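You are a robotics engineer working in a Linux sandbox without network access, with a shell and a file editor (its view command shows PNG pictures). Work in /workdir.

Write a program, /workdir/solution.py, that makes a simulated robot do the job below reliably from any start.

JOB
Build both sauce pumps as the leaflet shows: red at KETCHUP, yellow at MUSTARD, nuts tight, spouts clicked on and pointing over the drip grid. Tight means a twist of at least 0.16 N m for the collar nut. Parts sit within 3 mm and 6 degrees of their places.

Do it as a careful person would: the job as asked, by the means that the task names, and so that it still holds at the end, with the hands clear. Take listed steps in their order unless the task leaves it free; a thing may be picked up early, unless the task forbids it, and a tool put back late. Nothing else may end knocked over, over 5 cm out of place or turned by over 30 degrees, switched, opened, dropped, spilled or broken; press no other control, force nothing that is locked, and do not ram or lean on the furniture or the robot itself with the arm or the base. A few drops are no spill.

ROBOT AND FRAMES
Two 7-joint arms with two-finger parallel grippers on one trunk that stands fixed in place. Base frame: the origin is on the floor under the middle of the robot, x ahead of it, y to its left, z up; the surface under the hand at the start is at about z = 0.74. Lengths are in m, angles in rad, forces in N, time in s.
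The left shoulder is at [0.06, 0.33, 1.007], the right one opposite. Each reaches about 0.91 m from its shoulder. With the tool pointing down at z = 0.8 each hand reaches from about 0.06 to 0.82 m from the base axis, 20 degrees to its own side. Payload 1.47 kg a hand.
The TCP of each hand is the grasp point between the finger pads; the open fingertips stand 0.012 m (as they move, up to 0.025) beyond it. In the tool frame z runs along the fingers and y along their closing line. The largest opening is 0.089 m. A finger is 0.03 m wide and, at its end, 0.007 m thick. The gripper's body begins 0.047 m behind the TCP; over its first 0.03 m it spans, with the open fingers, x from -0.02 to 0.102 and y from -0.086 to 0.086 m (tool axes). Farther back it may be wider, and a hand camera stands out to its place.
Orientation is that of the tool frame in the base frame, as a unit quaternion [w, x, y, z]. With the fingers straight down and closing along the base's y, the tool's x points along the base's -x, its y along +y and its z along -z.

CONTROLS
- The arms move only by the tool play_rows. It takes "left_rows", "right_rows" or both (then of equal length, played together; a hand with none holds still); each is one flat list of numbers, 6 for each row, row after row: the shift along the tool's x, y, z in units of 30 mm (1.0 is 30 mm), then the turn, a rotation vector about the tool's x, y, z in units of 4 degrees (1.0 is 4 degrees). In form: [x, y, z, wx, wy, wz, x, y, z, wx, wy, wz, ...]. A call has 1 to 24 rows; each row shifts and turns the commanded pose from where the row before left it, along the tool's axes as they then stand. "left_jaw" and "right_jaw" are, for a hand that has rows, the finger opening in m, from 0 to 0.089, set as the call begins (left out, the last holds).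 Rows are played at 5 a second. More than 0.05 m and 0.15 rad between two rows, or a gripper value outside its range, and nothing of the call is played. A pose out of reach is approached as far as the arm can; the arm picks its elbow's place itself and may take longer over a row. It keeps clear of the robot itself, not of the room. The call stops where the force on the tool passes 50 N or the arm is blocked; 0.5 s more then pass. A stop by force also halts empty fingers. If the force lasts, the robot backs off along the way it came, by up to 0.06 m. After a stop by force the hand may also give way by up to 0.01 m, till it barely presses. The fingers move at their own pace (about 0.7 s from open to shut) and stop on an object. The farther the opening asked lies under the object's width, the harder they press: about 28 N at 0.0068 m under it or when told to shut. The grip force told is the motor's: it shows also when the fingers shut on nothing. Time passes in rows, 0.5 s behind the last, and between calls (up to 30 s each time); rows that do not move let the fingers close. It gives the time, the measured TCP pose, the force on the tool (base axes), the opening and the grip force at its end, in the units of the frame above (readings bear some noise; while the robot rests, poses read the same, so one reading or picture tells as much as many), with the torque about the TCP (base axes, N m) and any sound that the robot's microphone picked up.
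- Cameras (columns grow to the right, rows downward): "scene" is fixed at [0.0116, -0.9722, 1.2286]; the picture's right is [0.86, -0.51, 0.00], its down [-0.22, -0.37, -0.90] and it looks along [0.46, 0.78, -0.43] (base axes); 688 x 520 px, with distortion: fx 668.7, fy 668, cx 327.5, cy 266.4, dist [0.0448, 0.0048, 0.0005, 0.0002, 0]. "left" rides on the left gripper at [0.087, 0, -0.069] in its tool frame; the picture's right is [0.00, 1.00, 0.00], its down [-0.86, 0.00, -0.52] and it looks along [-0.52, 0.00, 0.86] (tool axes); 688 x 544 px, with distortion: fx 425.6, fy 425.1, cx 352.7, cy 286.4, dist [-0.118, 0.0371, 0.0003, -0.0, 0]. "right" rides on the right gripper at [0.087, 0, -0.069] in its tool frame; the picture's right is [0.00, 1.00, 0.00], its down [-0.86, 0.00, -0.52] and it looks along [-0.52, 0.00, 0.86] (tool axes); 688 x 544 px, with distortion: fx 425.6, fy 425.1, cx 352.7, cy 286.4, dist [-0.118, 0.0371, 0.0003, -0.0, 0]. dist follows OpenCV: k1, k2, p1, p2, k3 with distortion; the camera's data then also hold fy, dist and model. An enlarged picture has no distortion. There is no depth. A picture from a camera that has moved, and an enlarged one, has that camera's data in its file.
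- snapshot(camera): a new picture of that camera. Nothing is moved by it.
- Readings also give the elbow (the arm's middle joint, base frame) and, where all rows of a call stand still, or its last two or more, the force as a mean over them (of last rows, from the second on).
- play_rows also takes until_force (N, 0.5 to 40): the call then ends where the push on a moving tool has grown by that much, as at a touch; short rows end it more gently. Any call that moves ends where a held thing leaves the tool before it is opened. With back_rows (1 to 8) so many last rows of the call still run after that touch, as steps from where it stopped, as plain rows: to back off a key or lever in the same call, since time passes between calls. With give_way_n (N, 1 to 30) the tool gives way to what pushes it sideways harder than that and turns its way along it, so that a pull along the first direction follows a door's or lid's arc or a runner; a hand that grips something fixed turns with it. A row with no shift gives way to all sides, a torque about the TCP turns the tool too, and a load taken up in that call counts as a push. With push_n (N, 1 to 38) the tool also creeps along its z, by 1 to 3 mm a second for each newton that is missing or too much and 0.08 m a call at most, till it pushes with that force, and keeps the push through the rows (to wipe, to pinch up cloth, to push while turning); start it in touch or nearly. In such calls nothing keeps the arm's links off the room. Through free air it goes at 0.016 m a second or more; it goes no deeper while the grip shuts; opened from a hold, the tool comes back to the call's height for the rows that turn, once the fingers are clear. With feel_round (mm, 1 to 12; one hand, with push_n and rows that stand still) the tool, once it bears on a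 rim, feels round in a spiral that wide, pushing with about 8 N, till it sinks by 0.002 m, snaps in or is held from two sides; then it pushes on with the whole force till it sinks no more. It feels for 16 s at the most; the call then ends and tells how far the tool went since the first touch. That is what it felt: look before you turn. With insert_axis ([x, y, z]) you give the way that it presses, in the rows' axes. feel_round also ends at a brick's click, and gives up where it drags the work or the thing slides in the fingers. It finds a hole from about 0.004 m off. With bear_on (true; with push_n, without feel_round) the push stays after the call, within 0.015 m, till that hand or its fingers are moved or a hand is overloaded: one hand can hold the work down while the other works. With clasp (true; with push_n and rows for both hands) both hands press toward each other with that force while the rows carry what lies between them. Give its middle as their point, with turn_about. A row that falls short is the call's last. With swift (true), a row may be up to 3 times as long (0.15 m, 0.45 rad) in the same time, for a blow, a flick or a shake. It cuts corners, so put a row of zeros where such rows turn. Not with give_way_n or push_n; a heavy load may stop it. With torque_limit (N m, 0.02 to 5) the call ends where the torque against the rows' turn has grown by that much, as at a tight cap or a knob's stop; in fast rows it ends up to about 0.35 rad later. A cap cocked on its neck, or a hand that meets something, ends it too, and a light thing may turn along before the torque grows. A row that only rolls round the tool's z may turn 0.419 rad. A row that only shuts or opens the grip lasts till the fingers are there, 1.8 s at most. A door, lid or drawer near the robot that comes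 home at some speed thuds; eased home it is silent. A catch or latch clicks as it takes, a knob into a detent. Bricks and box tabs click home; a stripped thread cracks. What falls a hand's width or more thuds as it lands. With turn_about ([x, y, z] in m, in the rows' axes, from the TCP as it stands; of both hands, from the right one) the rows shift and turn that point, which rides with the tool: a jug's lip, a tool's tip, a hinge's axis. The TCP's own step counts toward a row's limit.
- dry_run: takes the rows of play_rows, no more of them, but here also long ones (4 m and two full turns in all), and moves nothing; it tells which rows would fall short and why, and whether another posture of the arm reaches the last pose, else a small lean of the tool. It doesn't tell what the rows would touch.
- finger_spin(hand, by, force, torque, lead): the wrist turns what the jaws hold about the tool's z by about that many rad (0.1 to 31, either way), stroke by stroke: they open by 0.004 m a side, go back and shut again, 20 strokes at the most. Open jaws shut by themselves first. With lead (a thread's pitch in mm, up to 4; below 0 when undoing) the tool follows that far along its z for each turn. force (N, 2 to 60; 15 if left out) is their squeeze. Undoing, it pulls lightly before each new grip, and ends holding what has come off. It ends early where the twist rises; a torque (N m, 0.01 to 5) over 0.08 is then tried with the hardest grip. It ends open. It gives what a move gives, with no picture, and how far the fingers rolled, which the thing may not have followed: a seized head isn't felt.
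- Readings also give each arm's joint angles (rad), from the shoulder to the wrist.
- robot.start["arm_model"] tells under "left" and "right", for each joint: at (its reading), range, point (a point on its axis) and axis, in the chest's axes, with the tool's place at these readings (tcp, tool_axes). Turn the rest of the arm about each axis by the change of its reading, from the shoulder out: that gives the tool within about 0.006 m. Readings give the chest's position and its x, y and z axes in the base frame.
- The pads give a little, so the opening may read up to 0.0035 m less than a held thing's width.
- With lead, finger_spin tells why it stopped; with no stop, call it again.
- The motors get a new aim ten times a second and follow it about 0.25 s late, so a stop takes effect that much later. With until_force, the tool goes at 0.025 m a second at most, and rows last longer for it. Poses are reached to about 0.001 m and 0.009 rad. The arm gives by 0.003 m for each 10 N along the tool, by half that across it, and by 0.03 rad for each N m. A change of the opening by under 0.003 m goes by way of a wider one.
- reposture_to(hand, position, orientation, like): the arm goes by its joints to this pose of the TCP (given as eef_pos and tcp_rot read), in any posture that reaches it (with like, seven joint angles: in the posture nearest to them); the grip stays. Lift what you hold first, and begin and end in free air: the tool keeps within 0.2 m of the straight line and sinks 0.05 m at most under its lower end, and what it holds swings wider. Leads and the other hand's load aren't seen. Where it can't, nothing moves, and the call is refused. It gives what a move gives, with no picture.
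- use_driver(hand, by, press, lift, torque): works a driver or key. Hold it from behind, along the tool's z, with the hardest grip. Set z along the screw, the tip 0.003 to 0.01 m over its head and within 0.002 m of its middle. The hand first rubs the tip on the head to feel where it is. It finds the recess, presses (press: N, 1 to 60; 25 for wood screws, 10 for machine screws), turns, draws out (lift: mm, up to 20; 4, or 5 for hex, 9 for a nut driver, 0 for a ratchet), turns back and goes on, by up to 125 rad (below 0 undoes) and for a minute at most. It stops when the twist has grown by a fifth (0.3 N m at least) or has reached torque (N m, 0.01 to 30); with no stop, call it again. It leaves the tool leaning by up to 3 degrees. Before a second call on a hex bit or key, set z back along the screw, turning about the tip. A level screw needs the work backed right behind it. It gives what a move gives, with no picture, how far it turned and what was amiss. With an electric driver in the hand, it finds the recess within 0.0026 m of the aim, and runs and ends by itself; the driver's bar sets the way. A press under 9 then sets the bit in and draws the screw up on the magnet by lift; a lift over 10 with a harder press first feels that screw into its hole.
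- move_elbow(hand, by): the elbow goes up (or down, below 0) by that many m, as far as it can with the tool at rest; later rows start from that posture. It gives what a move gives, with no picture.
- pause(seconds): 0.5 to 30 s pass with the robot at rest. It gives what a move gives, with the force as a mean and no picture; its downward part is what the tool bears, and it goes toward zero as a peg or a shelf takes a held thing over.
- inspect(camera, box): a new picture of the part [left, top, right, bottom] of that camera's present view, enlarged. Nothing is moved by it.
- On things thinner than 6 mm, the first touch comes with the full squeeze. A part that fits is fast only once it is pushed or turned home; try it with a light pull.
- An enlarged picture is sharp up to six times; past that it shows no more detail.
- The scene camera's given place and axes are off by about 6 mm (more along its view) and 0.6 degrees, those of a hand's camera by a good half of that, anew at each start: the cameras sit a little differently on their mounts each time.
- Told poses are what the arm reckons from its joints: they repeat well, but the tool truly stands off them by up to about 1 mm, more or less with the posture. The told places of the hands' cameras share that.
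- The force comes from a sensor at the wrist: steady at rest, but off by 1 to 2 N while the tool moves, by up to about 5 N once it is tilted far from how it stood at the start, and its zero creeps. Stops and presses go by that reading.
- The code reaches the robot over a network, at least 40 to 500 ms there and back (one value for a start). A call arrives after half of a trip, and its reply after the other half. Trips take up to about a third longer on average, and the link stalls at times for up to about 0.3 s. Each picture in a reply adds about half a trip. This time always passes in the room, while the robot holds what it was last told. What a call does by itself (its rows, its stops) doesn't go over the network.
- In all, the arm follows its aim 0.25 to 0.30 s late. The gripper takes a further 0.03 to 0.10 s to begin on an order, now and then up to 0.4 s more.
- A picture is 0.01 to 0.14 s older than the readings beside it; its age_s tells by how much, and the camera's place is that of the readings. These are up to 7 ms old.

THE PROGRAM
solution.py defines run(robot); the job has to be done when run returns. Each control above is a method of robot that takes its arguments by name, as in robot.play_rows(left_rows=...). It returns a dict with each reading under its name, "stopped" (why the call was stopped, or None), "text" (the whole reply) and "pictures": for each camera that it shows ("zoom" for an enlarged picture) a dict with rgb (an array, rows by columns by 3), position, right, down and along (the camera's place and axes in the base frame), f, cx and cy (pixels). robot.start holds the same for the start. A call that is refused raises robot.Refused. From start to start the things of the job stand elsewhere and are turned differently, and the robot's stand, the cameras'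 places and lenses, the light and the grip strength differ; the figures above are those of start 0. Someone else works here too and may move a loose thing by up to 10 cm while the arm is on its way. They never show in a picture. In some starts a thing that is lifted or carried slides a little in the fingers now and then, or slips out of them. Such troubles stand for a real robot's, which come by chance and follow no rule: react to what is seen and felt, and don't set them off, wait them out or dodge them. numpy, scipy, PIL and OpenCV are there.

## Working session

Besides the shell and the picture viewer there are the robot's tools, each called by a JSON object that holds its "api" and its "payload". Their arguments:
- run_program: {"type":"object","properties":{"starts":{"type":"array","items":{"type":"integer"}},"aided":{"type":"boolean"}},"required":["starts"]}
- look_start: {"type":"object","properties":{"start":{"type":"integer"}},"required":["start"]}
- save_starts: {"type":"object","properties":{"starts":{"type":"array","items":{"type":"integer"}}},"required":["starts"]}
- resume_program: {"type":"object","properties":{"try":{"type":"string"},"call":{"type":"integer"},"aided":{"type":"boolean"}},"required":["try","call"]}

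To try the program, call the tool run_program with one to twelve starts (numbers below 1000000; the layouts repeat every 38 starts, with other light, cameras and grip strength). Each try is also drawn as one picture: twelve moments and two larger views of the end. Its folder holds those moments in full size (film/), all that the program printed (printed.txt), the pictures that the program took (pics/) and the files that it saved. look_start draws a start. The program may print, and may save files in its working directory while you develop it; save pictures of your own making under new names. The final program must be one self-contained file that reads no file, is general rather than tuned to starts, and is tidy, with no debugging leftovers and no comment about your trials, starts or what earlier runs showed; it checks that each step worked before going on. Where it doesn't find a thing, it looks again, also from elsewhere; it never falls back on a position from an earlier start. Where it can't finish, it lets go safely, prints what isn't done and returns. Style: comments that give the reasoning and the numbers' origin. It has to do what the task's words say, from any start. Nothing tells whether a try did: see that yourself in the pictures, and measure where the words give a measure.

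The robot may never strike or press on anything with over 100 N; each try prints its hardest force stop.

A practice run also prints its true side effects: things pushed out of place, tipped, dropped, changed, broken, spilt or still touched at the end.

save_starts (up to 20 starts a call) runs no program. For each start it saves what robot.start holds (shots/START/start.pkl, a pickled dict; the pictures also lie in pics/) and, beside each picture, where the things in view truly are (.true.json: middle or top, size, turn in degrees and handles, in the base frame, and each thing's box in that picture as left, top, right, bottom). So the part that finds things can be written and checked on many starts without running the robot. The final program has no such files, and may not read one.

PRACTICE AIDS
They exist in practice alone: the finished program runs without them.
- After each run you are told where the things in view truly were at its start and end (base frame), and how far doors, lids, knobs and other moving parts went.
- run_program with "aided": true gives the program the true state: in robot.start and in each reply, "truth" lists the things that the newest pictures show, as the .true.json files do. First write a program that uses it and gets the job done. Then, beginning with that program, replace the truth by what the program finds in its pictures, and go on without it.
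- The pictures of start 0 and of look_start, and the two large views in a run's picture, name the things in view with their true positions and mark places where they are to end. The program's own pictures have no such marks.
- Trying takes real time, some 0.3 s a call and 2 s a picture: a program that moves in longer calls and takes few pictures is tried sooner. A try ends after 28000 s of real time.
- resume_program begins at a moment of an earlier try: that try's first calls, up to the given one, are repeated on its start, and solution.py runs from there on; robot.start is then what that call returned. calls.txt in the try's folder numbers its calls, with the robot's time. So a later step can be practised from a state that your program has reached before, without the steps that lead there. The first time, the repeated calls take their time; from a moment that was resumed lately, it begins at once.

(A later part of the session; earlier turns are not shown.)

{"api": "run_program", "payload": {"starts": [28,29,30,31,32,33,34,35,36,37,18,19]}}

```text
start 28: the program ran to its end; ended at 1720 s after 885 calls; force stops 0; side effects: none; picture: runs/040_start28/film.png
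truly, at the start (base frame, m): sauce pump stand middle [0.44, -0.249, 0.773], turned -96.0 degrees; drip grid middle [0.35, -0.595, 0.753], turned -79.0 degrees; red sauce jar middle [0.571, 0.112, 0.794], turned -89.0 degrees; pump lid middle [0.579, -0.025, 0.755], turned 117.0 degrees; pump cylinder middle [0.33, 0.111, 0.8], turned -169.0 degrees; valve ball middle [0.379, 0.033, 0.752], turned 88.0 degrees; return spring middle [0.424, 0.096, 0.771], turned -26.0 degrees; red-tipped plunger middle [0.477, 0.077, 0.794], turned -89.0 degrees; portion ring middle [0.494, 0.194, 0.747], turned -8.0 degrees; yellow sauce jar middle [0.584, -0.609, 0.794], turned -79.0 degrees; pump lid middle [0.56, -0.491, 0.755], turned -79.0 degrees; pump cylinder middle [0.473, -0.723, 0.796], turned 26.0 degrees; valve ball middle [0.609, -0.25, 0.748], turned 86.0 degrees; return spring middle [0.485, -0.522, 0.771], turned 115.0 degrees; yellow-tipped plunger middle [0.484, -0.595, 0.794], turned -79.0 degrees; portion ring middle [0.671, -0.375, 0.747], turned -83.0 degrees
truly, at the end (base frame, m): sauce pump stand middle [0.44, -0.249, 0.773], turned -96.0 degrees; drip grid middle [0.381, -0.243, 0.757], turned -96.0 degrees; red sauce jar middle [0.477, -0.193, 0.798], turned -146.0 degrees; pump lid middle [0.464, -0.313, 0.852], turned 89.0 degrees; pump cylinder middle [0.476, -0.193, 0.827], turned 131.0 degrees; valve ball middle [0.476, -0.193, 0.783], turned 12.0 degrees; return spring middle [0.476, -0.194, 0.804], turned -57.0 degrees; red-tipped plunger middle [0.475, -0.193, 0.882], turned -143.0 degrees; portion ring middle [0.475, -0.193, 0.895], turned -86.0 degrees; yellow sauce jar middle [0.465, -0.312, 0.798], turned -57.0 degrees; pump lid middle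 [0.476, -0.193, 0.852], turned -44.0 degrees; pump cylinder middle [0.463, -0.313, 0.827], turned 33.0 degrees; valve ball middle [0.463, -0.313, 0.783], turned 21.0 degrees; yellow-tipped plunger middle [0.463, -0.312, 0.882], turned -86.0 degrees; portion ring middle [0.463, -0.313, 0.895], turned -74.0 degrees; collar nut middle [0.476, -0.193, 0.879], turned -113.0 degrees
Both pumps are built.

start 29: the program ran to its end; ended at 1419 s after 835 calls; force stops 0; side effects: none; picture: runs/040_start29/film.png
truly, at the start (base frame, m): sauce pump stand middle [0.455, -0.131, 0.773], turned -12.0 degrees; drip grid middle [0.398, -0.435, 0.753], turned -90.0 degrees; red sauce jar middle [0.6, 0.236, 0.794], turned -88.0 degrees; pump lid middle [0.603, 0.116, 0.755], turned -88.0 degrees; pump cylinder middle [0.66, -0.059, 0.796], turned 150.0 degrees; valve ball middle [0.721, -0.112, 0.748], turned -10.0 degrees; return spring middle [0.721, 0.125, 0.767], turned -174.0 degrees; red-tipped plunger middle [0.506, 0.2, 0.794], turned -88.0 degrees; portion ring middle [0.735, -0.029, 0.747], turned -45.0 degrees; yellow sauce jar middle [0.625, -0.495, 0.794], turned -90.0 degrees; pump lid middle [0.625, -0.375, 0.755], turned -90.0 degrees; pump cylinder middle [0.504, -0.583, 0.796], turned 169.0 degrees; valve ball middle [0.369, -0.276, 0.748], turned 139.0 degrees; return spring middle [0.477, -0.642, 0.767], turned -166.0 degrees; yellow-tipped plunger middle [0.53, -0.462, 0.794], turned -90.0 degrees; portion ring middle [0.643, -0.25, 0.747], turned -156.0 degrees
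truly, at the end (base frame, m): sauce pump stand middle [0.455, -0.131, 0.773], turned -12.0 degrees; drip grid middle [0.443, -0.188, 0.757], turned -12.0 degrees; red sauce jar middle [0.404, -0.088, 0.798], turned -135.0 degrees; pump lid middle [0.521, -0.113, 0.852], turned -121.0 degrees; pump cylinder middle [0.521, -0.112, 0.827], turned 103.0 degrees; valve ball middle [0.521, -0.112, 0.783], turned -45.0 degrees; return spring middle [0.401, -0.088, 0.804], turned 84.0 degrees; red-tipped plunger middle [0.401, -0.088, 0.882], turned -175.0 degrees; portion ring middle [0.402, -0.088, 0.895], turned -42.0 degrees; yellow sauce jar middle [0.521, -0.113, 0.798], turned -48.0 degrees; pump lid middle [0.403, -0.089, 0.852], turned -62.0 degrees; pump cylinder middle [0.402, -0.089, 0.827], turned -175.0 degrees; collar nut middle [0.521, -0.112, 0.879], turned 158.0 degrees; red spout middle [0.394, -0.123, 0.935], turned -11.0 degrees; collar nut middle [0.402, -0.089, 0.879], turned 31.0 degrees; yellow spout middle [0.512, -0.147, 0.935], turned -13.0 degrees
Both pumps are built.

start 30: the program ran to its end; ended at 2014 s after 1107 calls; force stops 0; side effects: none; picture: runs/040_start30/film.png
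truly, at the start (base frame, m): sauce pump stand middle [0.674, -0.027, 0.773], turned -88.0 degrees; drip grid middle [0.548, -0.335, 0.753], turned -90.0 degrees; red sauce jar middle [0.775, 0.315, 0.794], turned -90.0 degrees; pump lid middle [0.775, 0.195, 0.755], turned -90.0 degrees; pump cylinder middle [0.646, 0.35, 0.8], turned 113.0 degrees; valve ball middle [0.609, 0.182, 0.752], turned -80.0 degrees; return spring middle [0.826, 0.063, 0.767], turned -129.0 degrees; red-tipped plunger middle [0.68, 0.282, 0.794], turned -90.0 degrees; portion ring middle [0.544, 0.188, 0.751], turned -176.0 degrees; yellow sauce jar middle [0.775, -0.395, 0.794], turned -90.0 degrees; pump lid middle [0.775, -0.275, 0.755], turned -90.0 degrees; pump cylinder middle [0.726, -0.507, 0.796], turned 2.0 degrees; valve ball middle [0.483, -0.28, 0.748], turned 25.0 degrees; return spring middle [0.862, -0.018, 0.767], turned 98.0 degrees; yellow-tipped plunger middle [0.68, -0.362, 0.794], turned -90.0 degrees; portion ring middle [0.548, -0.146, 0.747], turned 154.0 degrees
truly, at the end (base frame, m): sauce pump stand middle [0.657, -0.052, 0.773], turned -89.0 degrees; drip grid middle [0.599, -0.052, 0.757], turned -89.0 degrees; red sauce jar middle [0.687, 0.008, 0.798], turned -118.0 degrees; pump lid middle [0.689, -0.111, 0.852], turned 0.0 degrees; pump cylinder middle [0.686, 0.009, 0.827], turned 40.0 degrees; valve ball middle [0.686, 0.009, 0.783], turned -117.0 degrees; return spring middle [0.686, 0.009, 0.804], turned -173.0 degrees; portion ring middle [0.685, 0.009, 0.895], turned -100.0 degrees; yellow sauce jar middle [0.689, -0.111, 0.798], turned -28.0 degrees; pump lid middle [0.686, 0.008, 0.852], turned -64.0 degrees; pump cylinder middle [0.688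, -0.111, 0.827], turned -7.0 degrees; valve ball middle [0.688, -0.111, 0.783], turned -112.0 degrees; yellow-tipped plunger middle [0.688, -0.112, 0.882], turned -119.0 degrees; portion ring middle [0.688, -0.112, 0.895], turned -179.0 degrees; collar nut middle [0.686, 0.009, 0.879], turned -129.0 degrees; red spout middle [0.649, 0.008, 0.935], turned -89.0 degrees
grid of the red pump: the stand is not where it was seen
lid of the red pump: the lid slipped out of the fingers
Both pumps are built.

start 31: the program ran to its end; ended at 1438 s after 924 calls; force stops 0; side effects: none; picture: runs/040_start31/film.png
truly, at the start (base frame, m): sauce pump stand middle [0.608, -0.164, 0.773], turned -88.0 degrees; drip grid middle [0.498, -0.435, 0.753], turned -90.0 degrees; red sauce jar middle [0.699, 0.356, 0.79], turned -134.0 degrees; pump lid middle [0.755, 0.079, 0.755], turned -89.0 degrees; pump cylinder middle [0.453, 0.313, 0.796], turned -1.0 degrees; valve ball middle [0.769, -0.167, 0.748], turned -155.0 degrees; return spring middle [0.472, -0.095, 0.767], turned -105.0 degrees; red-tipped plunger middle [0.658, 0.163, 0.794], turned -89.0 degrees; portion ring middle [0.526, 0.149, 0.751], turned 62.0 degrees; yellow sauce jar middle [0.725, -0.495, 0.794], turned -90.0 degrees; pump lid middle [0.725, -0.375, 0.755], turned -90.0 degrees; pump cylinder middle [0.871, -0.46, 0.796], turned 72.0 degrees; valve ball middle [0.763, -0.231, 0.748], turned 65.0 degrees; return spring middle [0.423, -0.174, 0.767], turned 99.0 degrees; yellow-tipped plunger middle [0.63, -0.462, 0.794], turned -90.0 degrees; portion ring middle [0.479, -0.234, 0.747], turned 135.0 degrees
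truly, at the end (base frame, m): sauce pump stand middle [0.608, -0.164, 0.773], turned -88.0 degrees; drip grid middle [0.549, -0.167, 0.757], turned -88.0 degrees; red sauce jar middle [0.637, -0.104, 0.798], turned 103.0 degrees; pump lid middle [0.636, -0.105, 0.852], turned -122.0 degrees; red-tipped plunger middle [0.635, -0.105, 0.882], turned -148.0 degrees; portion ring middle [0.635, -0.105, 0.895], turned 61.0 degrees; yellow sauce jar middle [0.641, -0.224, 0.798], turned -35.0 degrees; pump lid middle [0.64, -0.225, 0.852], turned -75.0 degrees; pump cylinder middle [0.635, -0.105, 0.827], turned 71.0 degrees; collar nut middle [0.635, -0.105, 0.879], turned -89.0 degrees; red spout middle [0.599, -0.106, 0.935], turned -89.0 degrees; collar nut middle [0.64, -0.226, 0.879], turned 160.0 degrees; yellow spout middle [0.603, -0.227, 0.935], turned -88.0 degrees
Both pumps are built.

start 32: the program ran to its end; ended at 751 s after 340 calls; force stops 0; side effects: none; picture: runs/040_start32/film.png
truly, at the start (base frame, m): sauce pump stand middle [0.582, -0.009, 0.773], turned -176.0 degrees; drip grid middle [0.463, -0.327, 0.753], turned -91.0 degrees; red sauce jar middle [0.664, 0.306, 0.794], turned -88.0 degrees; pump lid middle [0.668, 0.186, 0.755], turned -88.0 degrees; pump cylinder middle [0.674, 0.472, 0.796], turned -171.0 degrees; valve ball middle [0.595, 0.167, 0.752], turned 86.0 degrees; return spring middle [0.413, 0.042, 0.767], turned 28.0 degrees; red-tipped plunger middle [0.571, 0.269, 0.794], turned -88.0 degrees; portion ring middle [0.78, 0.189, 0.747], turned 78.0 degrees; yellow sauce jar middle [0.689, -0.392, 0.794], turned -91.0 degrees; pump lid middle [0.691, -0.272, 0.755], turned -91.0 degrees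; pump cylinder middle [0.659, -0.545, 0.796], turned -90.0 degrees; valve ball middle [0.543, -0.141, 0.748], turned -15.0 degrees; return spring middle [0.752, -0.16, 0.767], turned -30.0 degrees; yellow-tipped plunger middle [0.594, -0.357, 0.794], turned -91.0 degrees; portion ring middle [0.398, -0.105, 0.747], turned -100.0 degrees
truly, at the end (base frame, m): sauce pump stand middle [0.582, -0.009, 0.773], turned -176.0 degrees; drip grid middle [0.579, 0.05, 0.757], turned -176.0 degrees; red sauce jar middle [0.678, 0.319, 0.793], turned 149.0 degrees; pump lid middle [0.668, 0.185, 0.755], turned -88.0 degrees; pump cylinder middle [0.674, 0.472, 0.796], turned -171.0 degrees; valve ball middle [0.595, 0.167, 0.752], turned 86.0 degrees; return spring middle [0.413, 0.042, 0.767], turned 28.0 degrees; red-tipped plunger middle [0.571, 0.269, 0.794], turned -88.0 degrees; portion ring middle [0.78, 0.189, 0.747], turned 78.0 degrees; yellow sauce jar middle [0.689, -0.392, 0.794], turned -91.0 degrees; pump lid middle [0.691, -0.272, 0.755], turned -91.0 degrees; pump cylinder middle [0.659, -0.545, 0.796], turned -90.0 degrees; valve ball middle [0.543, -0.141, 0.748], turned -15.0 degrees; return spring middle [0.752, -0.16, 0.767], turned -30.0 degrees; yellow-tipped plunger middle [0.594, -0.357, 0.794], turned -91.0 degrees; portion ring middle [0.398, -0.105, 0.747], turned -100.0 degrees
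grid of the red pump: the grid slipped out of the fingers
grid of the red pump: the fingers met something at the grid
jar of the red pump: the red jar slipped out of the fingers
jar of the red pump: no jar stands ready
jar of the red pump: no jar stands ready
Stopped: gave up on the jar of the red pump.  Not done: jar (red pump), jar (yellow pump), lid (red pump), lid (yellow pump), cylinder (red pump), cylinder (yellow pump), ball (red pump), ball (yellow pump), spring (red pump), spring (yellow pump), plunger (red pump), plunger (yellow pump), nut (red pump), tight nut (red pump), nut (yellow pump), tight nut (yellow pump), ring (red pump), ring (yellow pump), spout (red pump), spout (yellow pump).

start 33: the program ran to its end; ended at 1604 s after 911 calls; force stops 0; side effects: none; picture: runs/040_start33/film.png
truly, at the start (base frame, m): sauce pump stand middle [0.52, -0.14, 0.773], turned -90.0 degrees; drip grid middle [0.398, -0.435, 0.753], turned -90.0 degrees; red sauce jar middle [0.631, 0.285, 0.794], turned 11.0 degrees; pump lid middle [0.645, 0.146, 0.755], turned -84.0 degrees; pump cylinder middle [0.391, 0.122, 0.8], turned -106.0 degrees; valve ball middle [0.361, -0.133, 0.748], turned -26.0 degrees; return spring middle [0.417, 0.278, 0.771], turned -151.0 degrees; red-tipped plunger middle [0.541, 0.223, 0.794], turned -84.0 degrees; portion ring middle [0.392, -0.026, 0.747], turned 73.0 degrees; yellow sauce jar middle [0.625, -0.495, 0.794], turned -90.0 degrees; pump lid middle [0.626, -0.358, 0.755], turned 115.0 degrees; pump cylinder middle [0.643, -0.628, 0.796], turned 129.0 degrees; valve ball middle [0.383, -0.252, 0.748], turned 39.0 degrees; return spring middle [0.449, -0.606, 0.751], turned -12.0 degrees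; yellow-tipped plunger middle [0.53, -0.462, 0.794], turned -90.0 degrees; portion ring middle [0.675, -0.184, 0.747], turned 20.0 degrees
truly, at the end (base frame, m): sauce pump stand middle [0.52, -0.14, 0.773], turned -90.0 degrees; drip grid middle [0.461, -0.139, 0.757], turned -90.0 degrees; red sauce jar middle [0.551, -0.079, 0.798], turned -23.0 degrees; pump lid middle [0.551, -0.08, 0.852], turned -117.0 degrees; pump cylinder middle [0.552, -0.2, 0.827], turned -177.0 degrees; red-tipped plunger middle [0.55, -0.08, 0.882], turned -156.0 degrees; portion ring middle [0.551, -0.081, 0.895], turned 74.0 degrees; yellow sauce jar middle [0.551, -0.199, 0.798], turned -64.0 degrees; pump lid middle [0.552, -0.2, 0.852], turned 127.0 degrees; pump cylinder middle [0.551, -0.08, 0.827], turned 148.0 degrees; yellow-tipped plunger middle [0.551, -0.201, 0.882], turned -86.0 degrees; portion ring middle [0.552, -0.2, 0.895], turned 20.0 degrees; collar nut middle [0.551, -0.08, 0.879], turned -23.0 degrees; red spout middle [0.514, -0.08, 0.935], turned -90.0 degrees; collar nut middle [0.552, -0.2, 0.879], turned -161.0 degrees; yellow spout middle [0.516, -0.201, 0.935], turned -89.0 degrees
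Both pumps are built.

start 34: the program ran to its end; ended at 2004 s after 1006 calls; force stops 0; side effects: none; picture: runs/040_start34/film.png
truly, at the start (base frame, m): sauce pump stand middle [0.654, -0.169, 0.773], turned -179.0 degrees; drip grid middle [0.498, -0.435, 0.753], turned -90.0 degrees; red sauce jar middle [0.725, 0.215, 0.794], turned -90.0 degrees; pump lid middle [0.725, 0.095, 0.755], turned -90.0 degrees; pump cylinder middle [0.603, 0.364, 0.796], turned 116.0 degrees; valve ball middle [0.475, -0.052, 0.748], turned 61.0 degrees; return spring middle [0.578, -0.028, 0.767], turned -163.0 degrees; red-tipped plunger middle [0.63, 0.182, 0.794], turned -90.0 degrees; portion ring middle [0.479, 0.011, 0.747], turned 27.0 degrees; yellow sauce jar middle [0.725, -0.495, 0.794], turned -90.0 degrees; pump lid middle [0.725, -0.375, 0.755], turned -90.0 degrees; pump cylinder middle [0.443, -0.257, 0.796], turned 159.0 degrees; valve ball middle [0.672, -0.018, 0.748], turned -157.0 degrees; return spring middle [0.468, -0.137, 0.767], turned -152.0 degrees; yellow-tipped plunger middle [0.63, -0.462, 0.794], turned -90.0 degrees; portion ring middle [0.631, -0.374, 0.751], turned 95.0 degrees
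truly, at the end (base frame, m): sauce pump stand middle [0.654, -0.169, 0.773], turned -179.0 degrees; drip grid middle [0.654, -0.11, 0.757], turned 1.0 degrees; red sauce jar middle [0.716, -0.199, 0.798], turned -110.0 degrees; pump lid middle [0.597, -0.201, 0.852], turned -122.0 degrees; pump cylinder middle [0.598, -0.201, 0.827], turned 27.0 degrees; return spring middle [0.597, -0.2, 0.804], turned 135.0 degrees; red-tipped plunger middle [0.718, -0.2, 0.882], turned -163.0 degrees; portion ring middle [0.717, -0.2, 0.895], turned 132.0 degrees; yellow sauce jar middle [0.596, -0.2, 0.798], turned -124.0 degrees; pump lid middle [0.717, -0.199, 0.852], turned -80.0 degrees; pump cylinder middle [0.717, -0.199, 0.827], turned 117.0 degrees; valve ball middle [0.717, -0.199, 0.783], turned 27.0 degrees; return spring middle [0.717, -0.199, 0.804], turned 147.0 degrees; yellow-tipped plunger middle [0.598, -0.201, 0.882], turned -102.0 degrees; portion ring middle [0.598, -0.201, 0.895], turned -159.0 degrees; collar nut middle [0.717, -0.199, 0.879], turned 107.0 degrees
jar of the red pump: the red jar slipped out of the fingers
spout of the yellow pump: the yellow spout is askew
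Both pumps are built.

start 35: the program ran to its end; ended at 1537 s after 844 calls; force stops 0; side effects: none; picture: runs/040_start35/film.png
truly, at the start (base frame, m): sauce pump stand middle [0.579, -0.089, 0.773], turned -88.0 degrees; drip grid middle [0.431, -0.362, 0.753], turned -91.0 degrees; red sauce jar middle [0.697, 0.246, 0.794], turned -94.0 degrees; pump lid middle [0.671, 0.12, 0.755], turned 79.0 degrees; pump cylinder middle [0.608, 0.388, 0.796], turned -39.0 degrees; valve ball middle [0.446, -0.112, 0.748], turned 112.0 degrees; return spring middle [0.56, 0.166, 0.771], turned -127.0 degrees; red-tipped plunger middle [0.6, 0.219, 0.794], turned -94.0 degrees; portion ring middle [0.733, -0.065, 0.747], turned -138.0 degrees; yellow sauce jar middle [0.657, -0.426, 0.794], turned -91.0 degrees; pump lid middle [0.66, -0.306, 0.755], turned -91.0 degrees; pump cylinder middle [0.811, -0.363, 0.796], turned 113.0 degrees; valve ball middle [0.564, -0.57, 0.748], turned -158.0 degrees; return spring middle [0.394, -0.171, 0.767], turned -91.0 degrees; yellow-tipped plunger middle [0.563, -0.391, 0.794], turned -91.0 degrees; portion ring middle [0.635, -0.526, 0.747], turned 43.0 degrees
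truly, at the end (base frame, m): sauce pump stand middle [0.58, -0.089, 0.773], turned -88.0 degrees; drip grid middle [0.52, -0.092, 0.757], turned -87.0 degrees; red sauce jar middle [0.608, -0.027, 0.798], turned -110.0 degrees; pump lid middle [0.608, -0.027, 0.852], turned 63.0 degrees; return spring middle [0.607, -0.027, 0.804], turned 160.0 degrees; red-tipped plunger middle [0.607, -0.027, 0.882], turned -136.0 degrees; portion ring middle [0.612, -0.149, 0.895], turned -149.0 degrees; yellow sauce jar middle [0.613, -0.148, 0.798], turned -63.0 degrees; pump lid middle [0.612, -0.149, 0.852], turned -77.0 degrees; pump cylinder middle [0.612, -0.149, 0.827], turned 87.0 degrees; yellow-tipped plunger middle [0.611, -0.149, 0.882], turned -118.0 degrees; collar nut middle [0.608, -0.027, 0.879], turned -106.0 degrees; red spout middle [0.572, -0.029, 0.935], turned -87.0 degrees; collar nut middle [0.612, -0.149, 0.879], turned 17.0 degrees; yellow spout middle [0.576, -0.15, 0.935], turned -88.0 degrees
Both pumps are built.

start 36: the program ran to its end; ended at 1198 s after 491 calls; force stops 0; side effects: none; picture: runs/040_start36/film.png
truly, at the start (base frame, m): sauce pump stand middle [0.357, 0.006, 0.773], turned -3.0 degrees; drip grid middle [0.298, -0.285, 0.753], turned -90.0 degrees; red sauce jar middle [0.525, 0.365, 0.794], turned -90.0 degrees; pump lid middle [0.525, 0.245, 0.755], turned -90.0 degrees; pump cylinder middle [0.729, 0.305, 0.796], turned 120.0 degrees; valve ball middle [0.292, 0.34, 0.752], turned 20.0 degrees; return spring middle [0.527, 0.136, 0.767], turned -59.0 degrees; red-tipped plunger middle [0.43, 0.332, 0.794], turned -90.0 degrees; portion ring middle [0.565, 0.49, 0.747], turned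 -150.0 degrees; yellow sauce jar middle [0.525, -0.345, 0.794], turned -90.0 degrees; pump lid middle [0.525, -0.225, 0.755], turned -90.0 degrees; pump cylinder middle [0.226, -0.26, 0.796], turned 115.0 degrees; valve ball middle [0.52, -0.445, 0.748], turned -40.0 degrees; return spring middle [0.568, -0.012, 0.767], turned -20.0 degrees; yellow-tipped plunger middle [0.43, -0.312, 0.794], turned -90.0 degrees; portion ring middle [0.239, -0.19, 0.747], turned 157.0 degrees
truly, at the end (base frame, m): sauce pump stand middle [0.357, 0.006, 0.773], turned -3.0 degrees; drip grid middle [0.354, -0.054, 0.757], turned -3.0 degrees; red sauce jar middle [0.3, 0.04, 0.798], turned -153.0 degrees; pump lid middle [0.301, 0.041, 0.852], turned -153.0 degrees; pump cylinder middle [0.729, 0.305, 0.796], turned 120.0 degrees; valve ball middle [0.292, 0.34, 0.752], turned 20.0 degrees; return spring middle [0.527, 0.136, 0.767], turned -59.0 degrees; red-tipped plunger middle [0.43, 0.332, 0.794], turned -90.0 degrees; portion ring middle [0.565, 0.49, 0.747], turned -150.0 degrees; yellow sauce jar middle [0.42, 0.033, 0.798], turned -49.0 degrees; pump lid middle [0.42, 0.032, 0.852], turned -63.0 degrees; pump cylinder middle [0.226, -0.26, 0.796], turned 115.0 degrees; valve ball middle [0.52, -0.445, 0.748], turned -40.0 degrees; return spring middle [0.568, -0.012, 0.767], turned -20.0 degrees; yellow-tipped plunger middle [0.43, -0.312, 0.794], turned -90.0 degrees; portion ring middle [0.239, -0.19, 0.747], turned 157.0 degrees
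cylinder of the red pump: no hand can move the cylinder
cylinder of the red pump: the fingers did not close on the cylinder
cylinder of the red pump: the fingers met something at the cylinder
Stopped: gave up on the cylinder of the red pump.  Not done: cylinder (red pump), cylinder (yellow pump), ball (red pump), ball (yellow pump), spring (red pump), spring (yellow pump), plunger (red pump), plunger (yellow pump), nut (red pump), tight nut (red pump), nut (yellow pump), tight nut (yellow pump), ring (red pump), ring (yellow pump), spout (red pump), spout (yellow pump).

start 37: the program ran to its end; ended at 426 s after 272 calls; force stops 0; side effects: none; picture: runs/040_start37/film.png
truly, at the start (base frame, m): sauce pump stand middle [0.671, -0.132, 0.773], turned -178.0 degrees; drip grid middle [0.498, -0.435, 0.753], turned -90.0 degrees; red sauce jar middle [0.725, 0.215, 0.794], turned -90.0 degrees; pump lid middle [0.725, 0.095, 0.755], turned -90.0 degrees; pump cylinder middle [0.829, 0.219, 0.796], turned -159.0 degrees; valve ball middle [0.76, 0.299, 0.748], turned -125.0 degrees; return spring middle [0.61, 0.352, 0.767], turned -90.0 degrees; red-tipped plunger middle [0.63, 0.182, 0.794], turned -90.0 degrees; portion ring middle [0.48, 0.139, 0.751], turned 132.0 degrees; yellow sauce jar middle [0.725, -0.495, 0.794], turned -90.0 degrees; pump lid middle [0.718, -0.356, 0.755], turned -139.0 degrees; pump cylinder middle [0.558, -0.607, 0.796], turned 89.0 degrees; valve ball middle [0.823, -0.417, 0.748], turned 140.0 degrees; return spring middle [0.496, -0.257, 0.767], turned -12.0 degrees; yellow-tipped plunger middle [0.63, -0.462, 0.794], turned -90.0 degrees; portion ring middle [0.486, -0.18, 0.747], turned -71.0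 degrees
truly, at the end (base frame, m): sauce pump stand middle [0.671, -0.132, 0.773], turned -178.0 degrees; drip grid middle [0.668, -0.072, 0.757], turned 1.0 degrees; red sauce jar middle [0.725, 0.215, 0.794], turned -90.0 degrees; pump lid middle [0.725, 0.095, 0.755], turned -90.0 degrees; pump cylinder middle [0.829, 0.219, 0.796], turned -159.0 degrees; valve ball middle [0.76, 0.299, 0.748], turned -125.0 degrees; return spring middle [0.61, 0.352, 0.767], turned -90.0 degrees; red-tipped plunger middle [0.63, 0.182, 0.794], turned -90.0 degrees; portion ring middle [0.48, 0.139, 0.751], turned 132.0 degrees; yellow sauce jar middle [0.725, -0.495, 0.794], turned -90.0 degrees; pump lid middle [0.718, -0.356, 0.755], turned -139.0 degrees; pump cylinder middle [0.558, -0.607, 0.796], turned 89.0 degrees; valve ball middle [0.823, -0.417, 0.748], turned 140.0 degrees; return spring middle [0.496, -0.257, 0.767], turned -12.0 degrees; yellow-tipped plunger middle [0.63, -0.462, 0.794], turned -90.0 degrees; portion ring middle [0.486, -0.18, 0.747], turned -71.0 degrees
jar of the red pump: no hand can move the red jar
jar of the red pump: no hand can move the red jar
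jar of the red pump: no hand can move the red jar
Stopped: gave up on the jar of the red pump.  Not done: jar (red pump), jar (yellow pump), lid (red pump), lid (yellow pump), cylinder (red pump), cylinder (yellow pump), ball (red pump), ball (yellow pump), spring (red pump), spring (yellow pump), plunger (red pump), plunger (yellow pump), nut (red pump), tight nut (red pump), nut (yellow pump), tight nut (yellow pump), ring (red pump), ring (yellow pump), spout (red pump), spout (yellow pump).

start 18: the program ran to its end; ended at 1414 s after 858 calls; force stops 1, the hardest at 50 N; side effects: none; picture: runs/040_start18/film.png
truly, at the start (base frame, m): sauce pump stand middle [0.679, -0.151, 0.773], turned -168.0 degrees; drip grid middle [0.482, -0.419, 0.753], turned -91.0 degrees; red sauce jar middle [0.703, 0.214, 0.794], turned -88.0 degrees; pump lid middle [0.707, 0.094, 0.755], turned -88.0 degrees; pump cylinder middle [0.471, 0.054, 0.8], turned -24.0 degrees; valve ball middle [0.805, 0.099, 0.748], turned 168.0 degrees; return spring middle [0.477, 0.327, 0.767], turned 94.0 degrees; red-tipped plunger middle [0.61, 0.178, 0.794], turned -88.0 degrees; portion ring middle [0.467, -0.186, 0.747], turned 110.0 degrees; yellow sauce jar middle [0.708, -0.484, 0.794], turned -91.0 degrees; pump lid middle [0.711, -0.364, 0.755], turned -91.0 degrees; pump cylinder middle [0.921, -0.535, 0.796], turned 172.0 degrees; valve ball middle [0.593, -0.404, 0.752], turned 137.0 degrees; return spring middle [0.766, -0.587, 0.767], turned 71.0 degrees; yellow-tipped plunger middle [0.614, -0.449, 0.794], turned -91.0 degrees; portion ring middle [0.654, -0.577, 0.747], turned 150.0 degrees
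truly, at the end (base frame, m): sauce pump stand middle [0.679, -0.15, 0.773], turned -168.0 degrees; drip grid middle [0.666, -0.093, 0.757], turned 12.0 degrees; red sauce jar middle [0.745, -0.166, 0.798], turned 144.0 degrees; pump lid middle [0.745, -0.165, 0.852], turned -113.0 degrees; pump cylinder middle [0.629, -0.191, 0.827], turned -101.0 degrees; valve ball middle [0.629, -0.191, 0.783], turned 117.0 degrees; red-tipped plunger middle [0.746, -0.166, 0.882], turned 154.0 degrees; portion ring middle [0.629, -0.192, 0.895], turned 77.0 degrees; yellow sauce jar middle [0.628, -0.192, 0.798], turned -53.0 degrees; pump lid middle [0.629, -0.191, 0.852], turned -84.0 degrees; pump cylinder middle [0.746, -0.166, 0.827], turned 115.0 degrees; yellow-tipped plunger middle [0.629, -0.191, 0.882], turned -108.0 degrees; portion ring middle [0.746, -0.166, 0.895], turned -109.0 degrees; collar nut middle [0.746, -0.166, 0.879], turned -154.0 degrees; red spout middle [0.738, -0.131, 0.935], turned -167.0 degrees; collar nut middle [0.629, -0.191, 0.879], turned 103.0 degrees
Both pumps are built.

start 19: the program ran to its end; ended at 1757 s after 1136 calls; force stops 0; side effects: none; picture: runs/040_start19/film.png
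truly, at the start (base frame, m): sauce pump stand middle [0.577, -0.003, 0.773], turned -90.0 degrees; drip grid middle [0.448, -0.285, 0.753], turned -90.0 degrees; red sauce jar middle [0.668, 0.341, 0.794], turned 97.0 degrees; pump lid middle [0.679, 0.222, 0.755], turned -92.0 degrees; pump cylinder middle [0.531, 0.489, 0.796], turned 56.0 degrees; return spring middle [0.672, 0.461, 0.767], turned 156.0 degrees; red-tipped plunger middle [0.588, 0.312, 0.794], turned -92.0 degrees; portion ring middle [0.438, 0.093, 0.747], turned -176.0 degrees; yellow sauce jar middle [0.675, -0.345, 0.794], turned -90.0 degrees; pump lid middle [0.675, -0.225, 0.755], turned -90.0 degrees; pump cylinder middle [0.573, -0.432, 0.796], turned -96.0 degrees; valve ball middle [0.43, 0.025, 0.748], turned -137.0 degrees; return spring middle [0.755, 0.0, 0.767], turned 21.0 degrees; yellow-tipped plunger middle [0.58, -0.312, 0.794], turned -90.0 degrees; portion ring middle [0.368, -0.258, 0.747], turned 9.0 degrees; collar nut middle [0.478, 0.35, 0.753], turned 27.0 degrees
truly, at the end (base frame, m): sauce pump stand middle [0.554, 0.016, 0.773], turned -90.0 degrees; drip grid middle [0.495, 0.017, 0.757], turned -90.0 degrees; red sauce jar middle [0.586, 0.075, 0.798], turned 62.0 degrees; pump lid middle [0.586, 0.074, 0.852], turned -110.0 degrees; pump cylinder middle [0.585, 0.075, 0.827], turned -18.0 degrees; red-tipped plunger middle [0.585, 0.074, 0.882], turned -152.0 degrees; portion ring middle [0.585, 0.075, 0.895], turned -26.0 degrees; yellow sauce jar middle [0.586, -0.043, 0.798], turned -66.0 degrees; pump lid middle [0.585, -0.043, 0.852], turned -80.0 degrees; pump cylinder middle [0.585, -0.043, 0.827], turned -90.0 degrees; yellow-tipped plunger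 middle [0.585, -0.044, 0.882], turned -106.0 degrees; portion ring middle [0.585, -0.043, 0.895], turned 40.0 degrees; collar nut middle [0.585, 0.075, 0.879], turned -34.0 degrees; red spout middle [0.549, 0.074, 0.935], turned -90.0 degrees; collar nut middle [0.585, -0.043, 0.879], turned -61.0 degrees; yellow spout middle [0.55, -0.044, 0.935], turned -90.0 degrees
grid of the red pump: the stand is not where it was seen
lid of the yellow pump: the lid slipped out of the fingers
plunger of the yellow pump: the yellow plunger slipped out of the fingers
Both pumps are built.
```

```bash
cd /workdir; cat /tmp/f0.txt /tmp/f1.txt | grep -v "missing" | grep -c " ok "; cat /tmp/f0.txt /tmp/f1.txt | grep -v "missing" | grep -v " ok " | cut -c1-200; for s in 32 36 37; do echo == $s; grep -v "^    c" runs/040_start$s/log.txt | awk '/^STEP/{f=1} f' | grep -v "measure\|  ref\|  held\|above\|depth\|seat True\|caught\|stir" | cut -c1-190 | head -40; done
```

```text
113
== 32
STEP grid red c78 cpu 40 wall 294
ROUTE grid [464.1 -326.1 744.0 y88.9 t0.0] right [0.0 0.0 33.9 y90.0 t0.0] cost 0.10 opening 0.035
SETBACK the grid slipped out of the fingers
SEARCH [101, 104, 107, 110, 113, 116, 119, 122, 126, 129, 132, 135, 138, 141, 144, 147] 16
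   grid 0.28/0.21 0.26/0.21 0.00/0.34 0.00/0.34 0.00/0.31
  suspects grid 0.72 [589.0, -85.0, 813.0] 0.36 [552.0, -65.0, 813.0] 0.17 [616.0, -100.0, 829.0] 0.10 [661.0, -125.0, 810.0] 0.03 [586.0, -106.0, 840.0]
  examined grid c160 0.83 grid [589.5 -84.6 805.6 y151.2 t0.0] 1.00 
ROUTE grid [589.5 -84.6 805.6 y151.2 t0.0] right [0.0 0.0 33.9 y90.0 t0.0] cost 0.16 opening 0.035
SETBACK the fingers met something at the grid
ROUTE grid [589.3 -85.4 805.6 y151.2 t0.0] right [0.0 0.0 33.9 y90.0 t0.0] cost 0.35 opening 0.035
STEP jar red c196 cpu 139 wall 816
ROUTE red jar [664.3 306.3 744.0 y0.0 t0.0] left [0.0 43.7 103.1 y0.0 t0.0] cost 0.18 opening 0.03
SETBACK the red jar slipped out of the fingers
SEARCH [217, 220, 223, 226, 229, 232, 235, 238, 243, 246, 249, 252, 255, 258, 261, 264] 16
   jar 0.24/0.24
  suspects jar 0.67 [679.0, 319.0, 790.0] 0.18 [695.0, 342.0, 790.0] 0.10 [693.0, 309.0, 791.0] 0.03 [681.0, 299.0, 801.0] -0.07 [685.0, 282.0, 810.0]
  examined jar c277 0.69 red jar [649.7 279.1 787.9 y-125.5 t86.2] 0.07 
SETBACK no jar stands ready
SEARCH [280, 283, 286, 289, 292, 295, 298, 301, 305, 308, 311, 314, 317, 320, 323, 326] 16
   jar 0.22/0.25
  suspects jar 0.68 [679.0, 319.0, 791.0] 0.15 [686.0, 314.0, 791.0] 0.10 [681.0, 302.0, 796.0] -0.02 [697.0, 344.0, 804.0] -0.05 [660.0, 354.0, 814.0]
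  examined jar c339 0.71 red jar [649.9 279.3 787.7 y-125.4 t85.9] 0.07 
SETBACK no jar stands ready
END [['grid'], []] cpu 381
== 36
STEP grid red c132 cpu 157 wall 777
  rescue cylinder cost 1.82 left w31/47 tool [731.2 310.1 788.5 y-64.1 t46.8] -> [550.7 74.8 791.7 y15.0 t30.0] part [570.0 80.0 739.0 y30.0 t0.0]
ROUTE grid [299.5 -312.2 744.0 y90.3 t0.0] right [0.0 0.0 33.9 y90.0 t0.0] cost 0.08 opening 0.035
STEP jar red c163 cpu 336 wall 1195
  rescue cylinder cost 1.82 left w31/47 tool [731.2 310.1 788.5 y-64.1 t46.8] -> [550.7 74.8 791.7 y15.0 t30.0] part [570.0 80.0 739.0 y30.0 t0.0]
ROUTE red jar [525.0 365.5 744.0 y0.0 t0.0] left [0.0 -43.7 103.1 y0.0 t0.0] cost 0.01 opening 0.03
STEP jar yellow c192 cpu 490 wall 1488
  rescue cylinder cost 1.79 left w31/47 tool [727.3 306.7 804.9 y-45.1 t62.2] -> [637.1 332.6 807.4 y30.0 t45.0] part [650.0 340.0 739.0 y30.0 t0.0]
ROUTE yellow jar [526.4 -344.5 744.0 y-0.0 t0.0] right [0.0 -43.7 103.1 y0.0 t0.0] cost 0.02 opening 0.03
STEP lid red c222 cpu 646 wall 1725
  rescue cylinder cost 1.79 left w31/47 tool [727.3 306.7 804.9 y-45.1 t62.2] -> [637.1 332.6 807.4 y30.0 t45.0] part [650.0 340.0 739.0 y30.0 t0.0]
ROUTE lid [525.1 245.6 744.0 y-0.0 t0.0] left [0.0 0.0 35.6 y0.0 t0.0] cost 0.05 opening 0.058
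STEP lid yellow c252 cpu 826 wall 1998
  rescue cylinder cost 1.79 left w31/47 tool [727.3 306.7 804.9 y-45.1 t62.2] -> [637.1 332.6 807.4 y30.0 t45.0] part [650.0 340.0 739.0 y30.0 t0.0]
ROUTE lid [526.2 -224.5 744.0 y-0.0 t0.0] right [0.0 0.0 35.6 y0.0 t0.0] cost 0.01 opening 0.058
STEP cylinder red c280 cpu 1012 wall 2258
  rescue cylinder cost 1.79 left w31/47 tool [727.3 306.7 804.9 y-45.1 t62.2] -> [637.1 332.6 807.4 y30.0 t45.0] part [650.0 340.0 739.0 y30.0 t0.0]
SETBACK no hand can move the cylinder
SEARCH [284, 287, 290, 293, 296, 299, 302, 305, 310, 313, 316, 319, 322, 325, 328, 331] 16
   cylinder 0.72/0.74 0.18/0.38 0.29/0.27 0.23/0.29 0.21/0.29 0.26/0.24
found cylinder [729.0 305.2 740.0 y0.0 t0.0] 
  examined cylinder c346 0.66 cylinder [729.2 305.2 740.0 y52.2 t0.0] 1.00 
   cylinder 0.18/0.38 0.29/0.27 0.23/0.29 0.21/0.29 0.26/0.24
  suspects cylinder 0.46 [308.0, 44.0, 902.0] 0.38 [416.0, 33.0, 846.0] 0.35 [302.0, 41.0, 846.0] 0.34 [436.0, 13.0, 902.0] 0.29 [286.0, 4.0, 898.0]
  examined cylinder c355 0.40 cylinder [343.9 42.2 956.8 y-174.4 t24.9] -0.91 
  examined cylinder c367 0.32 cylinder [421.8 35.4 740.0 y-2.6 t0.0] 1.00 
  examined cylinder c373 0.38 cylinder [346.5 41.5 948.1 y-177.0 t28.2] -0.88 
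  examined cylinder c385 0.36 cylinder [417.8 23.0 755.8 y-107.5 t5.2] 1.00 
  rescue cylinder cost 5.48 left w31/47 tool [322.0 40.0 934.6 y-174.4 t20.1] -> [490.0 -250.4 775.6 y-90.0 t45.0] part [490.0 -221.0 765.0 y90.0 t90.0]
SETBACK the fingers did not close on the cylinder
SEARCH [395, 398, 401, 404, 407, 410, 413, 416, 420, 423, 426, 429, 432, 435, 438, 441] 16
   cylinder 0.27/0.27 0.22/0.28 0.29/0.21 0.21/0.28 0.12/0.37
  suspects cylinder 0.38 [310.0, 43.0, 906.0] 0.38 [416.0, 33.0, 844.0] 0.33 [302.0, 39.0, 849.0] 0.32 [435.0, 15.0, 900.0] 0.28 [287.0, -5.0, 897.0]
  examined cylinder c450 0.38 cylinder [297.7 34.0 757.1 y-120.9 t3.8] 1.00 
  examined cylinder c462 0.30 cylinder [438.5 41.9 758.8 y31.2 t11.2] 0.98 
  examined cylinder c471 0.31 cylinder [307.8 49.7 755.5 y58.0 t7.2] 0.99 
  examined cylinder c483 0.37 cylinder [415.2 26.4 753.7 y-135.7 t4.1] 1.00 
  rescue cylinder cost 3.14 left w31/47 tool [295.1 20.3 831.4 y71.1 t71.3] -> [471.9 -195.2 816.2 y-15.0 t75.0] part [490.0 -200.0 743.0 y150.0 t0.0]
REFUSED reposture_to it found no way there; nothing moved
SETBACK the fingers met something at the cylinder
== 37
STEP grid red c116 cpu 78 wall 497
ROUTE grid [497.2 -434.5 744.0 y90.2 t0.0] right [0.0 0.0 33.9 y90.0 t0.0] cost 0.17 opening 0.035
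STEP jar red c146 cpu 80 wall 539
SETBACK no hand can move the red jar
SEARCH [150, 153, 156, 159, 162, 165, 168, 171, 175, 178, 181, 184, 187, 190, 193, 196] 16
   jar 0.86/0.88
found red jar [723.6 214.6 744.0 y-0.0 t0.0] 
  examined jar c209 0.79 red jar [723.8 214.4 744.0 y-0.8 t0.0] 1.00 
SETBACK no hand can move the red jar
SEARCH [212, 215, 218, 221, 224, 227, 230, 233, 237, 240, 243, 246, 249, 252, 255, 258] 16
   jar 0.86/0.88
found red jar [723.7 214.5 744.0 y-0.0 t0.0] 
  examined jar c271 0.82 red jar [724.1 214.6 744.0 y5.8 t0.0] 1.00 
SETBACK no hand can move the red jar
END [['grid'], []] cpu 132
```

```bash
cd /workdir; grep -v "^    c" runs/040_start34/log.txt | grep "^STEP\|seat \|measure stand\|off the well\|AIM\|found stand" | cut -c1-140 | sed 's/ cpu.*//' | awk '{printf "%s%s", (/^STEP/?"\n":" |"), $0}'
```

```text
 |found stand [654.4 -169.2 740.0 y-179.3 t0.0] 
STEP grid red c90 |  measure stand c94 share 0.58 any [654.7 -169.3 740.0 y-179.2 t0.0] moved [ 0.3 -0.  -0. ]  |  seat True [ 0.9  1.  -0. ] well [-60.4  89.6] -0.0
STEP jar red c120 |  measure stand c154 share 0.93 any [654.4 -169.2 740.0 y-179.3 t0.0] moved [-0.3  0.1  0. ]  |  measure stand c256 share 0.93 any [654.5 -169.0 740.0 y-179.3 t0.0] moved [0.1 0.2 0. ]  |  seat True [ 0.8 -0.3 -0. ] well [ 0.8 -0.3] 0.0
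STEP jar yellow c280 |  measure stand c284 share 0.89 any [654.7 -169.2 740.0 y-179.3 t0.0] moved [ 0.1 -0.2  0. ]  |  seat True [ 0.6 -1.3 -0. ] well [ 0.6 -1.3] 0.0
STEP lid red c314 |  seat True [-1.3 -0.5 -0. ] well [-0.4 -0.8] 0.0
STEP lid yellow c347 |  seat True [ 0.6 -0.2  0. ] well [ 0.8 -0.4] 0.0
STEP cylinder red c380 |  seat True [-0.   0.2  0. ] well [-0.3 -0.5] 0.0
STEP cylinder yellow c409 |  seat True [-1.6  1.1  0. ] well [-0.9  0.5] 0.0
STEP ball red c445
STEP ball yellow c469
STEP spring red c492
STEP spring yellow c516
STEP plunger red c540 |  seat True [ 1.9 -0.2  0. ] well [ 1.1 -1.2] 0.0
STEP plunger yellow c566 |  seat True [-0.6  0.5  0. ] well [-0.1 -0.8] 0.0
STEP nut red c594 |  seat True [-0.5 -0.1  0. ] well [ 0.6 -1.1] 0.0
STEP tight nut red c624 |  measure stand c753 share 0.70 any [654.8 -169.5 740.0 y-179.3 t0.0] moved [ 0.1 -0.3 -0. ]  |  off the well [  2.7  -0.9 129.5]
STEP nut yellow c758 |  seat True [-0.2 -0.3 -0. ] well [-0.4 -1.1] 0.0
STEP tight nut yellow c788 |  measure stand c871 share 0.69 any [657.4 -169.6 740.0 y-179.5 t0.0] moved [ 2.6 -0.1 -0. ]  |  off the well [ -0.2   0.1 129.5]
STEP ring red c874 |  seat True [-0.1  0.6  0. ] well [ 0.7 -0.8] 0.0
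STEP ring yellow c905 |  seat True [ 0.7 -0.8  0. ] well [ 0.  -0.1] 0.0
STEP spout red c934 |  seat True [ 0.2 -0.  -0. ] well [ 0.9 -0.8] 0.6
STEP spout yellow c965 |  seat True [ 1.2 -2.5  0. ] well [ 0.8 -1.7] 4.3 |  AIM [598.8 -201.8 950.8 y94.8 t0.0] -4.183307214151827 |  seat True [ 1.1 -2.1  0. ] well [ 0.7 -1.4] 0.1
```

```bash
cd /workdir; pkill -f t52.py; grep -h "measure stand" runs/037_*/log.txt runs/039_*/log.txt runs/040_*/log.txt -A1 | grep -B1 "off the well" | grep "measure stand" | awk '{print $5, $(NF-3),$(NF-2),$(NF-1),$NF}' | tr '\n' ';' | cut -c1-2500; echo; grep -v "^    c" runs/040_start36/log.txt | awk '/^STEP/{exit} 1' | cut -c1-170 | tail -52; python3 -c "
import cv2,numpy as np
ims=[cv2.imread(f'runs/040_start{s}/pics/000_scene.png') for s in (32,36,37)]
print([i is None for i in ims])"; ls runs/040_start36/film | head -20 | tr '\n' ' '
```

```text
leaflet 65 39 [654.4 -133.6 740.0 y9.9 t0.0] 1.68 [[13.0, 14.0, 105.0, 107.0], [-53.0, -53.0, 115.0, 127.0], [25.0, 26.0, 178.0, 184.0]]
jars {'yellow': (np.float64(0.8937504816210455), [527.7 -336.6 742.0 y0.0 t0.0])}
calibrated right [527.7 -336.6 744.0 y0.0 t0.0] [ 4.23 -2.44  2.94 -3.62  6.75  2.89] 1.0
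leaflet 251 192 [637.3 25.6 740.0 y8.7 t0.0] 1.75 [[15.0, 15.0, 111.0, 113.0], [-218.0, -217.0, 168.0, 172.0], [25.0, 25.0, 195.0, 199.0]]
jars {'red': (np.float64(0.8191915638032506), [530.1 359.3 742.0 y0.0 t0.0])}
calibrated left [530.1 359.3 744.0 y0.0 t0.0] [-2.25 -0.91 -8.24 -9.12  2.06 -6.77] 0.99
leaflet 277 222 [633.1 29.7 740.0 y9.9 t0.0] 1.74 [[10.0, 15.0, 117.0, 117.0], [-225.0, -222.0, 165.0, 170.0], [21.0, 25.0, 202.0, 206.0]]
   tray 0.70/0.89 0.68/0.83 0.00/0.54 0.00/0.52
   stand 0.87/0.71 0.54/0.46 0.27/0.35
   grid 0.73/0.56 0.72/0.57 0.57/0.62
   jar 0.97/0.88 0.97/0.87
found tray [421.1 306.0 740.0 y-90.1 t0.0] 
found tray [421.6 -283.9 740.0 y-90.1 t0.0] 
found stand [357.8 6.4 740.0 y-3.1 t0.0] 
found grid [299.5 -312.2 744.0 y90.3 t0.0] 
found yellow jar [526.4 -344.5 744.0 y-0.0 t0.0] 
found red jar [525.0 365.5 744.0 y0.0 t0.0] 
   lid 0.98/0.83 0.96/0.83 0.26/0.41 0.33/0.31
   spout 0.87/0.93 0.85/0.83 0.30/0.41 0.00/0.35
   nut 0.94/0.88 0.96/0.78 0.43/0.47 0.00/0.43
   plunger 0.92/0.70 0.91/0.66 0.00/0.27
   ring 0.99/0.86 0.94/0.77
   cylinder 0.75/0.77 0.29/0.29 0.25/0.32 0.32/0.25
   spring 0.69/0.52 0.74/0.43 0.52/0.60 0.38/0.65
   ball 0.81/0.69 0.71/0.44 0.41/0.25 0.00/0.28
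found lid [525.1 245.6 744.0 y-0.0 t0.0] 
found lid [526.2 -224.5 744.0 y-0.0 t0.0] 
found yellow spout [365.8 -262.5 744.0 y90.2 t0.0] 
found red spout [414.0 243.4 744.0 y-148.0 t0.0] 
found nut [407.7 482.8 740.0 y0.0 t0.0] 
found nut [418.4 -476.4 740.0 y0.0 t0.0] 
found yellow plunger [431.2 -311.5 744.0 y0.0 t0.0] 
found red plunger [430.0 332.3 744.0 y0.0 t0.0] 
found ring [565.1 489.8 740.0 y-0.0 t0.0] 
found ring [239.6 -189.3 740.0 y0.0 t0.0] 
found cylinder [729.1 305.3 740.0 y0.0 t0.0] 
found spring [569.2 -11.4 740.0 y-0.0 t0.0] 
found spring [526.7 137.0 740.0 y-0.0 t0.0] 
found ball [292.1 340.3 744.0 y-2.1 t0.0] 
found ball [520.8 -444.3 740.0 y-1.2 t0.0] 
   cylinder 0.29/0.29 0.25/0.32 0.32/0.25 0.26/0.31 0.34/0.20
  suspects cylinder 0.59 [719.0, 317.0, 798.0] 0.57 [742.0, 293.0, 797.0] 0.56 [715.0, 314.0, 797.0] 0.51 [459.0, 491.0, 766.0] 0.45 [747.0, 284.0, 801.0]
  examined cylinder c92 0.43 cylinder [707.1 328.3 745.0 y133.6 t17.2] 0.96 
  examined cylinder c106 0.42 cylinder [713.4 336.4 746.0 y116.7 t19.1] 0.94 
  examined cylinder c120 0.43 cylinder [751.6 282.3 743.9 y-45.1 t17.2] 0.96 
  examined cylinder c132 0.21 cylinder [454.3 563.3 752.8 y90.2 t59.1] 0.51 
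labels -137
[False, False, False]
00_0s.png 01_24s.png 02_64s.png 03_87s.png 04_152s.png 05_218s.png 06_345s.png 07_457s.png 08_653s.png 09_809s.png 10_1106s.png 11_1198s.png 
```

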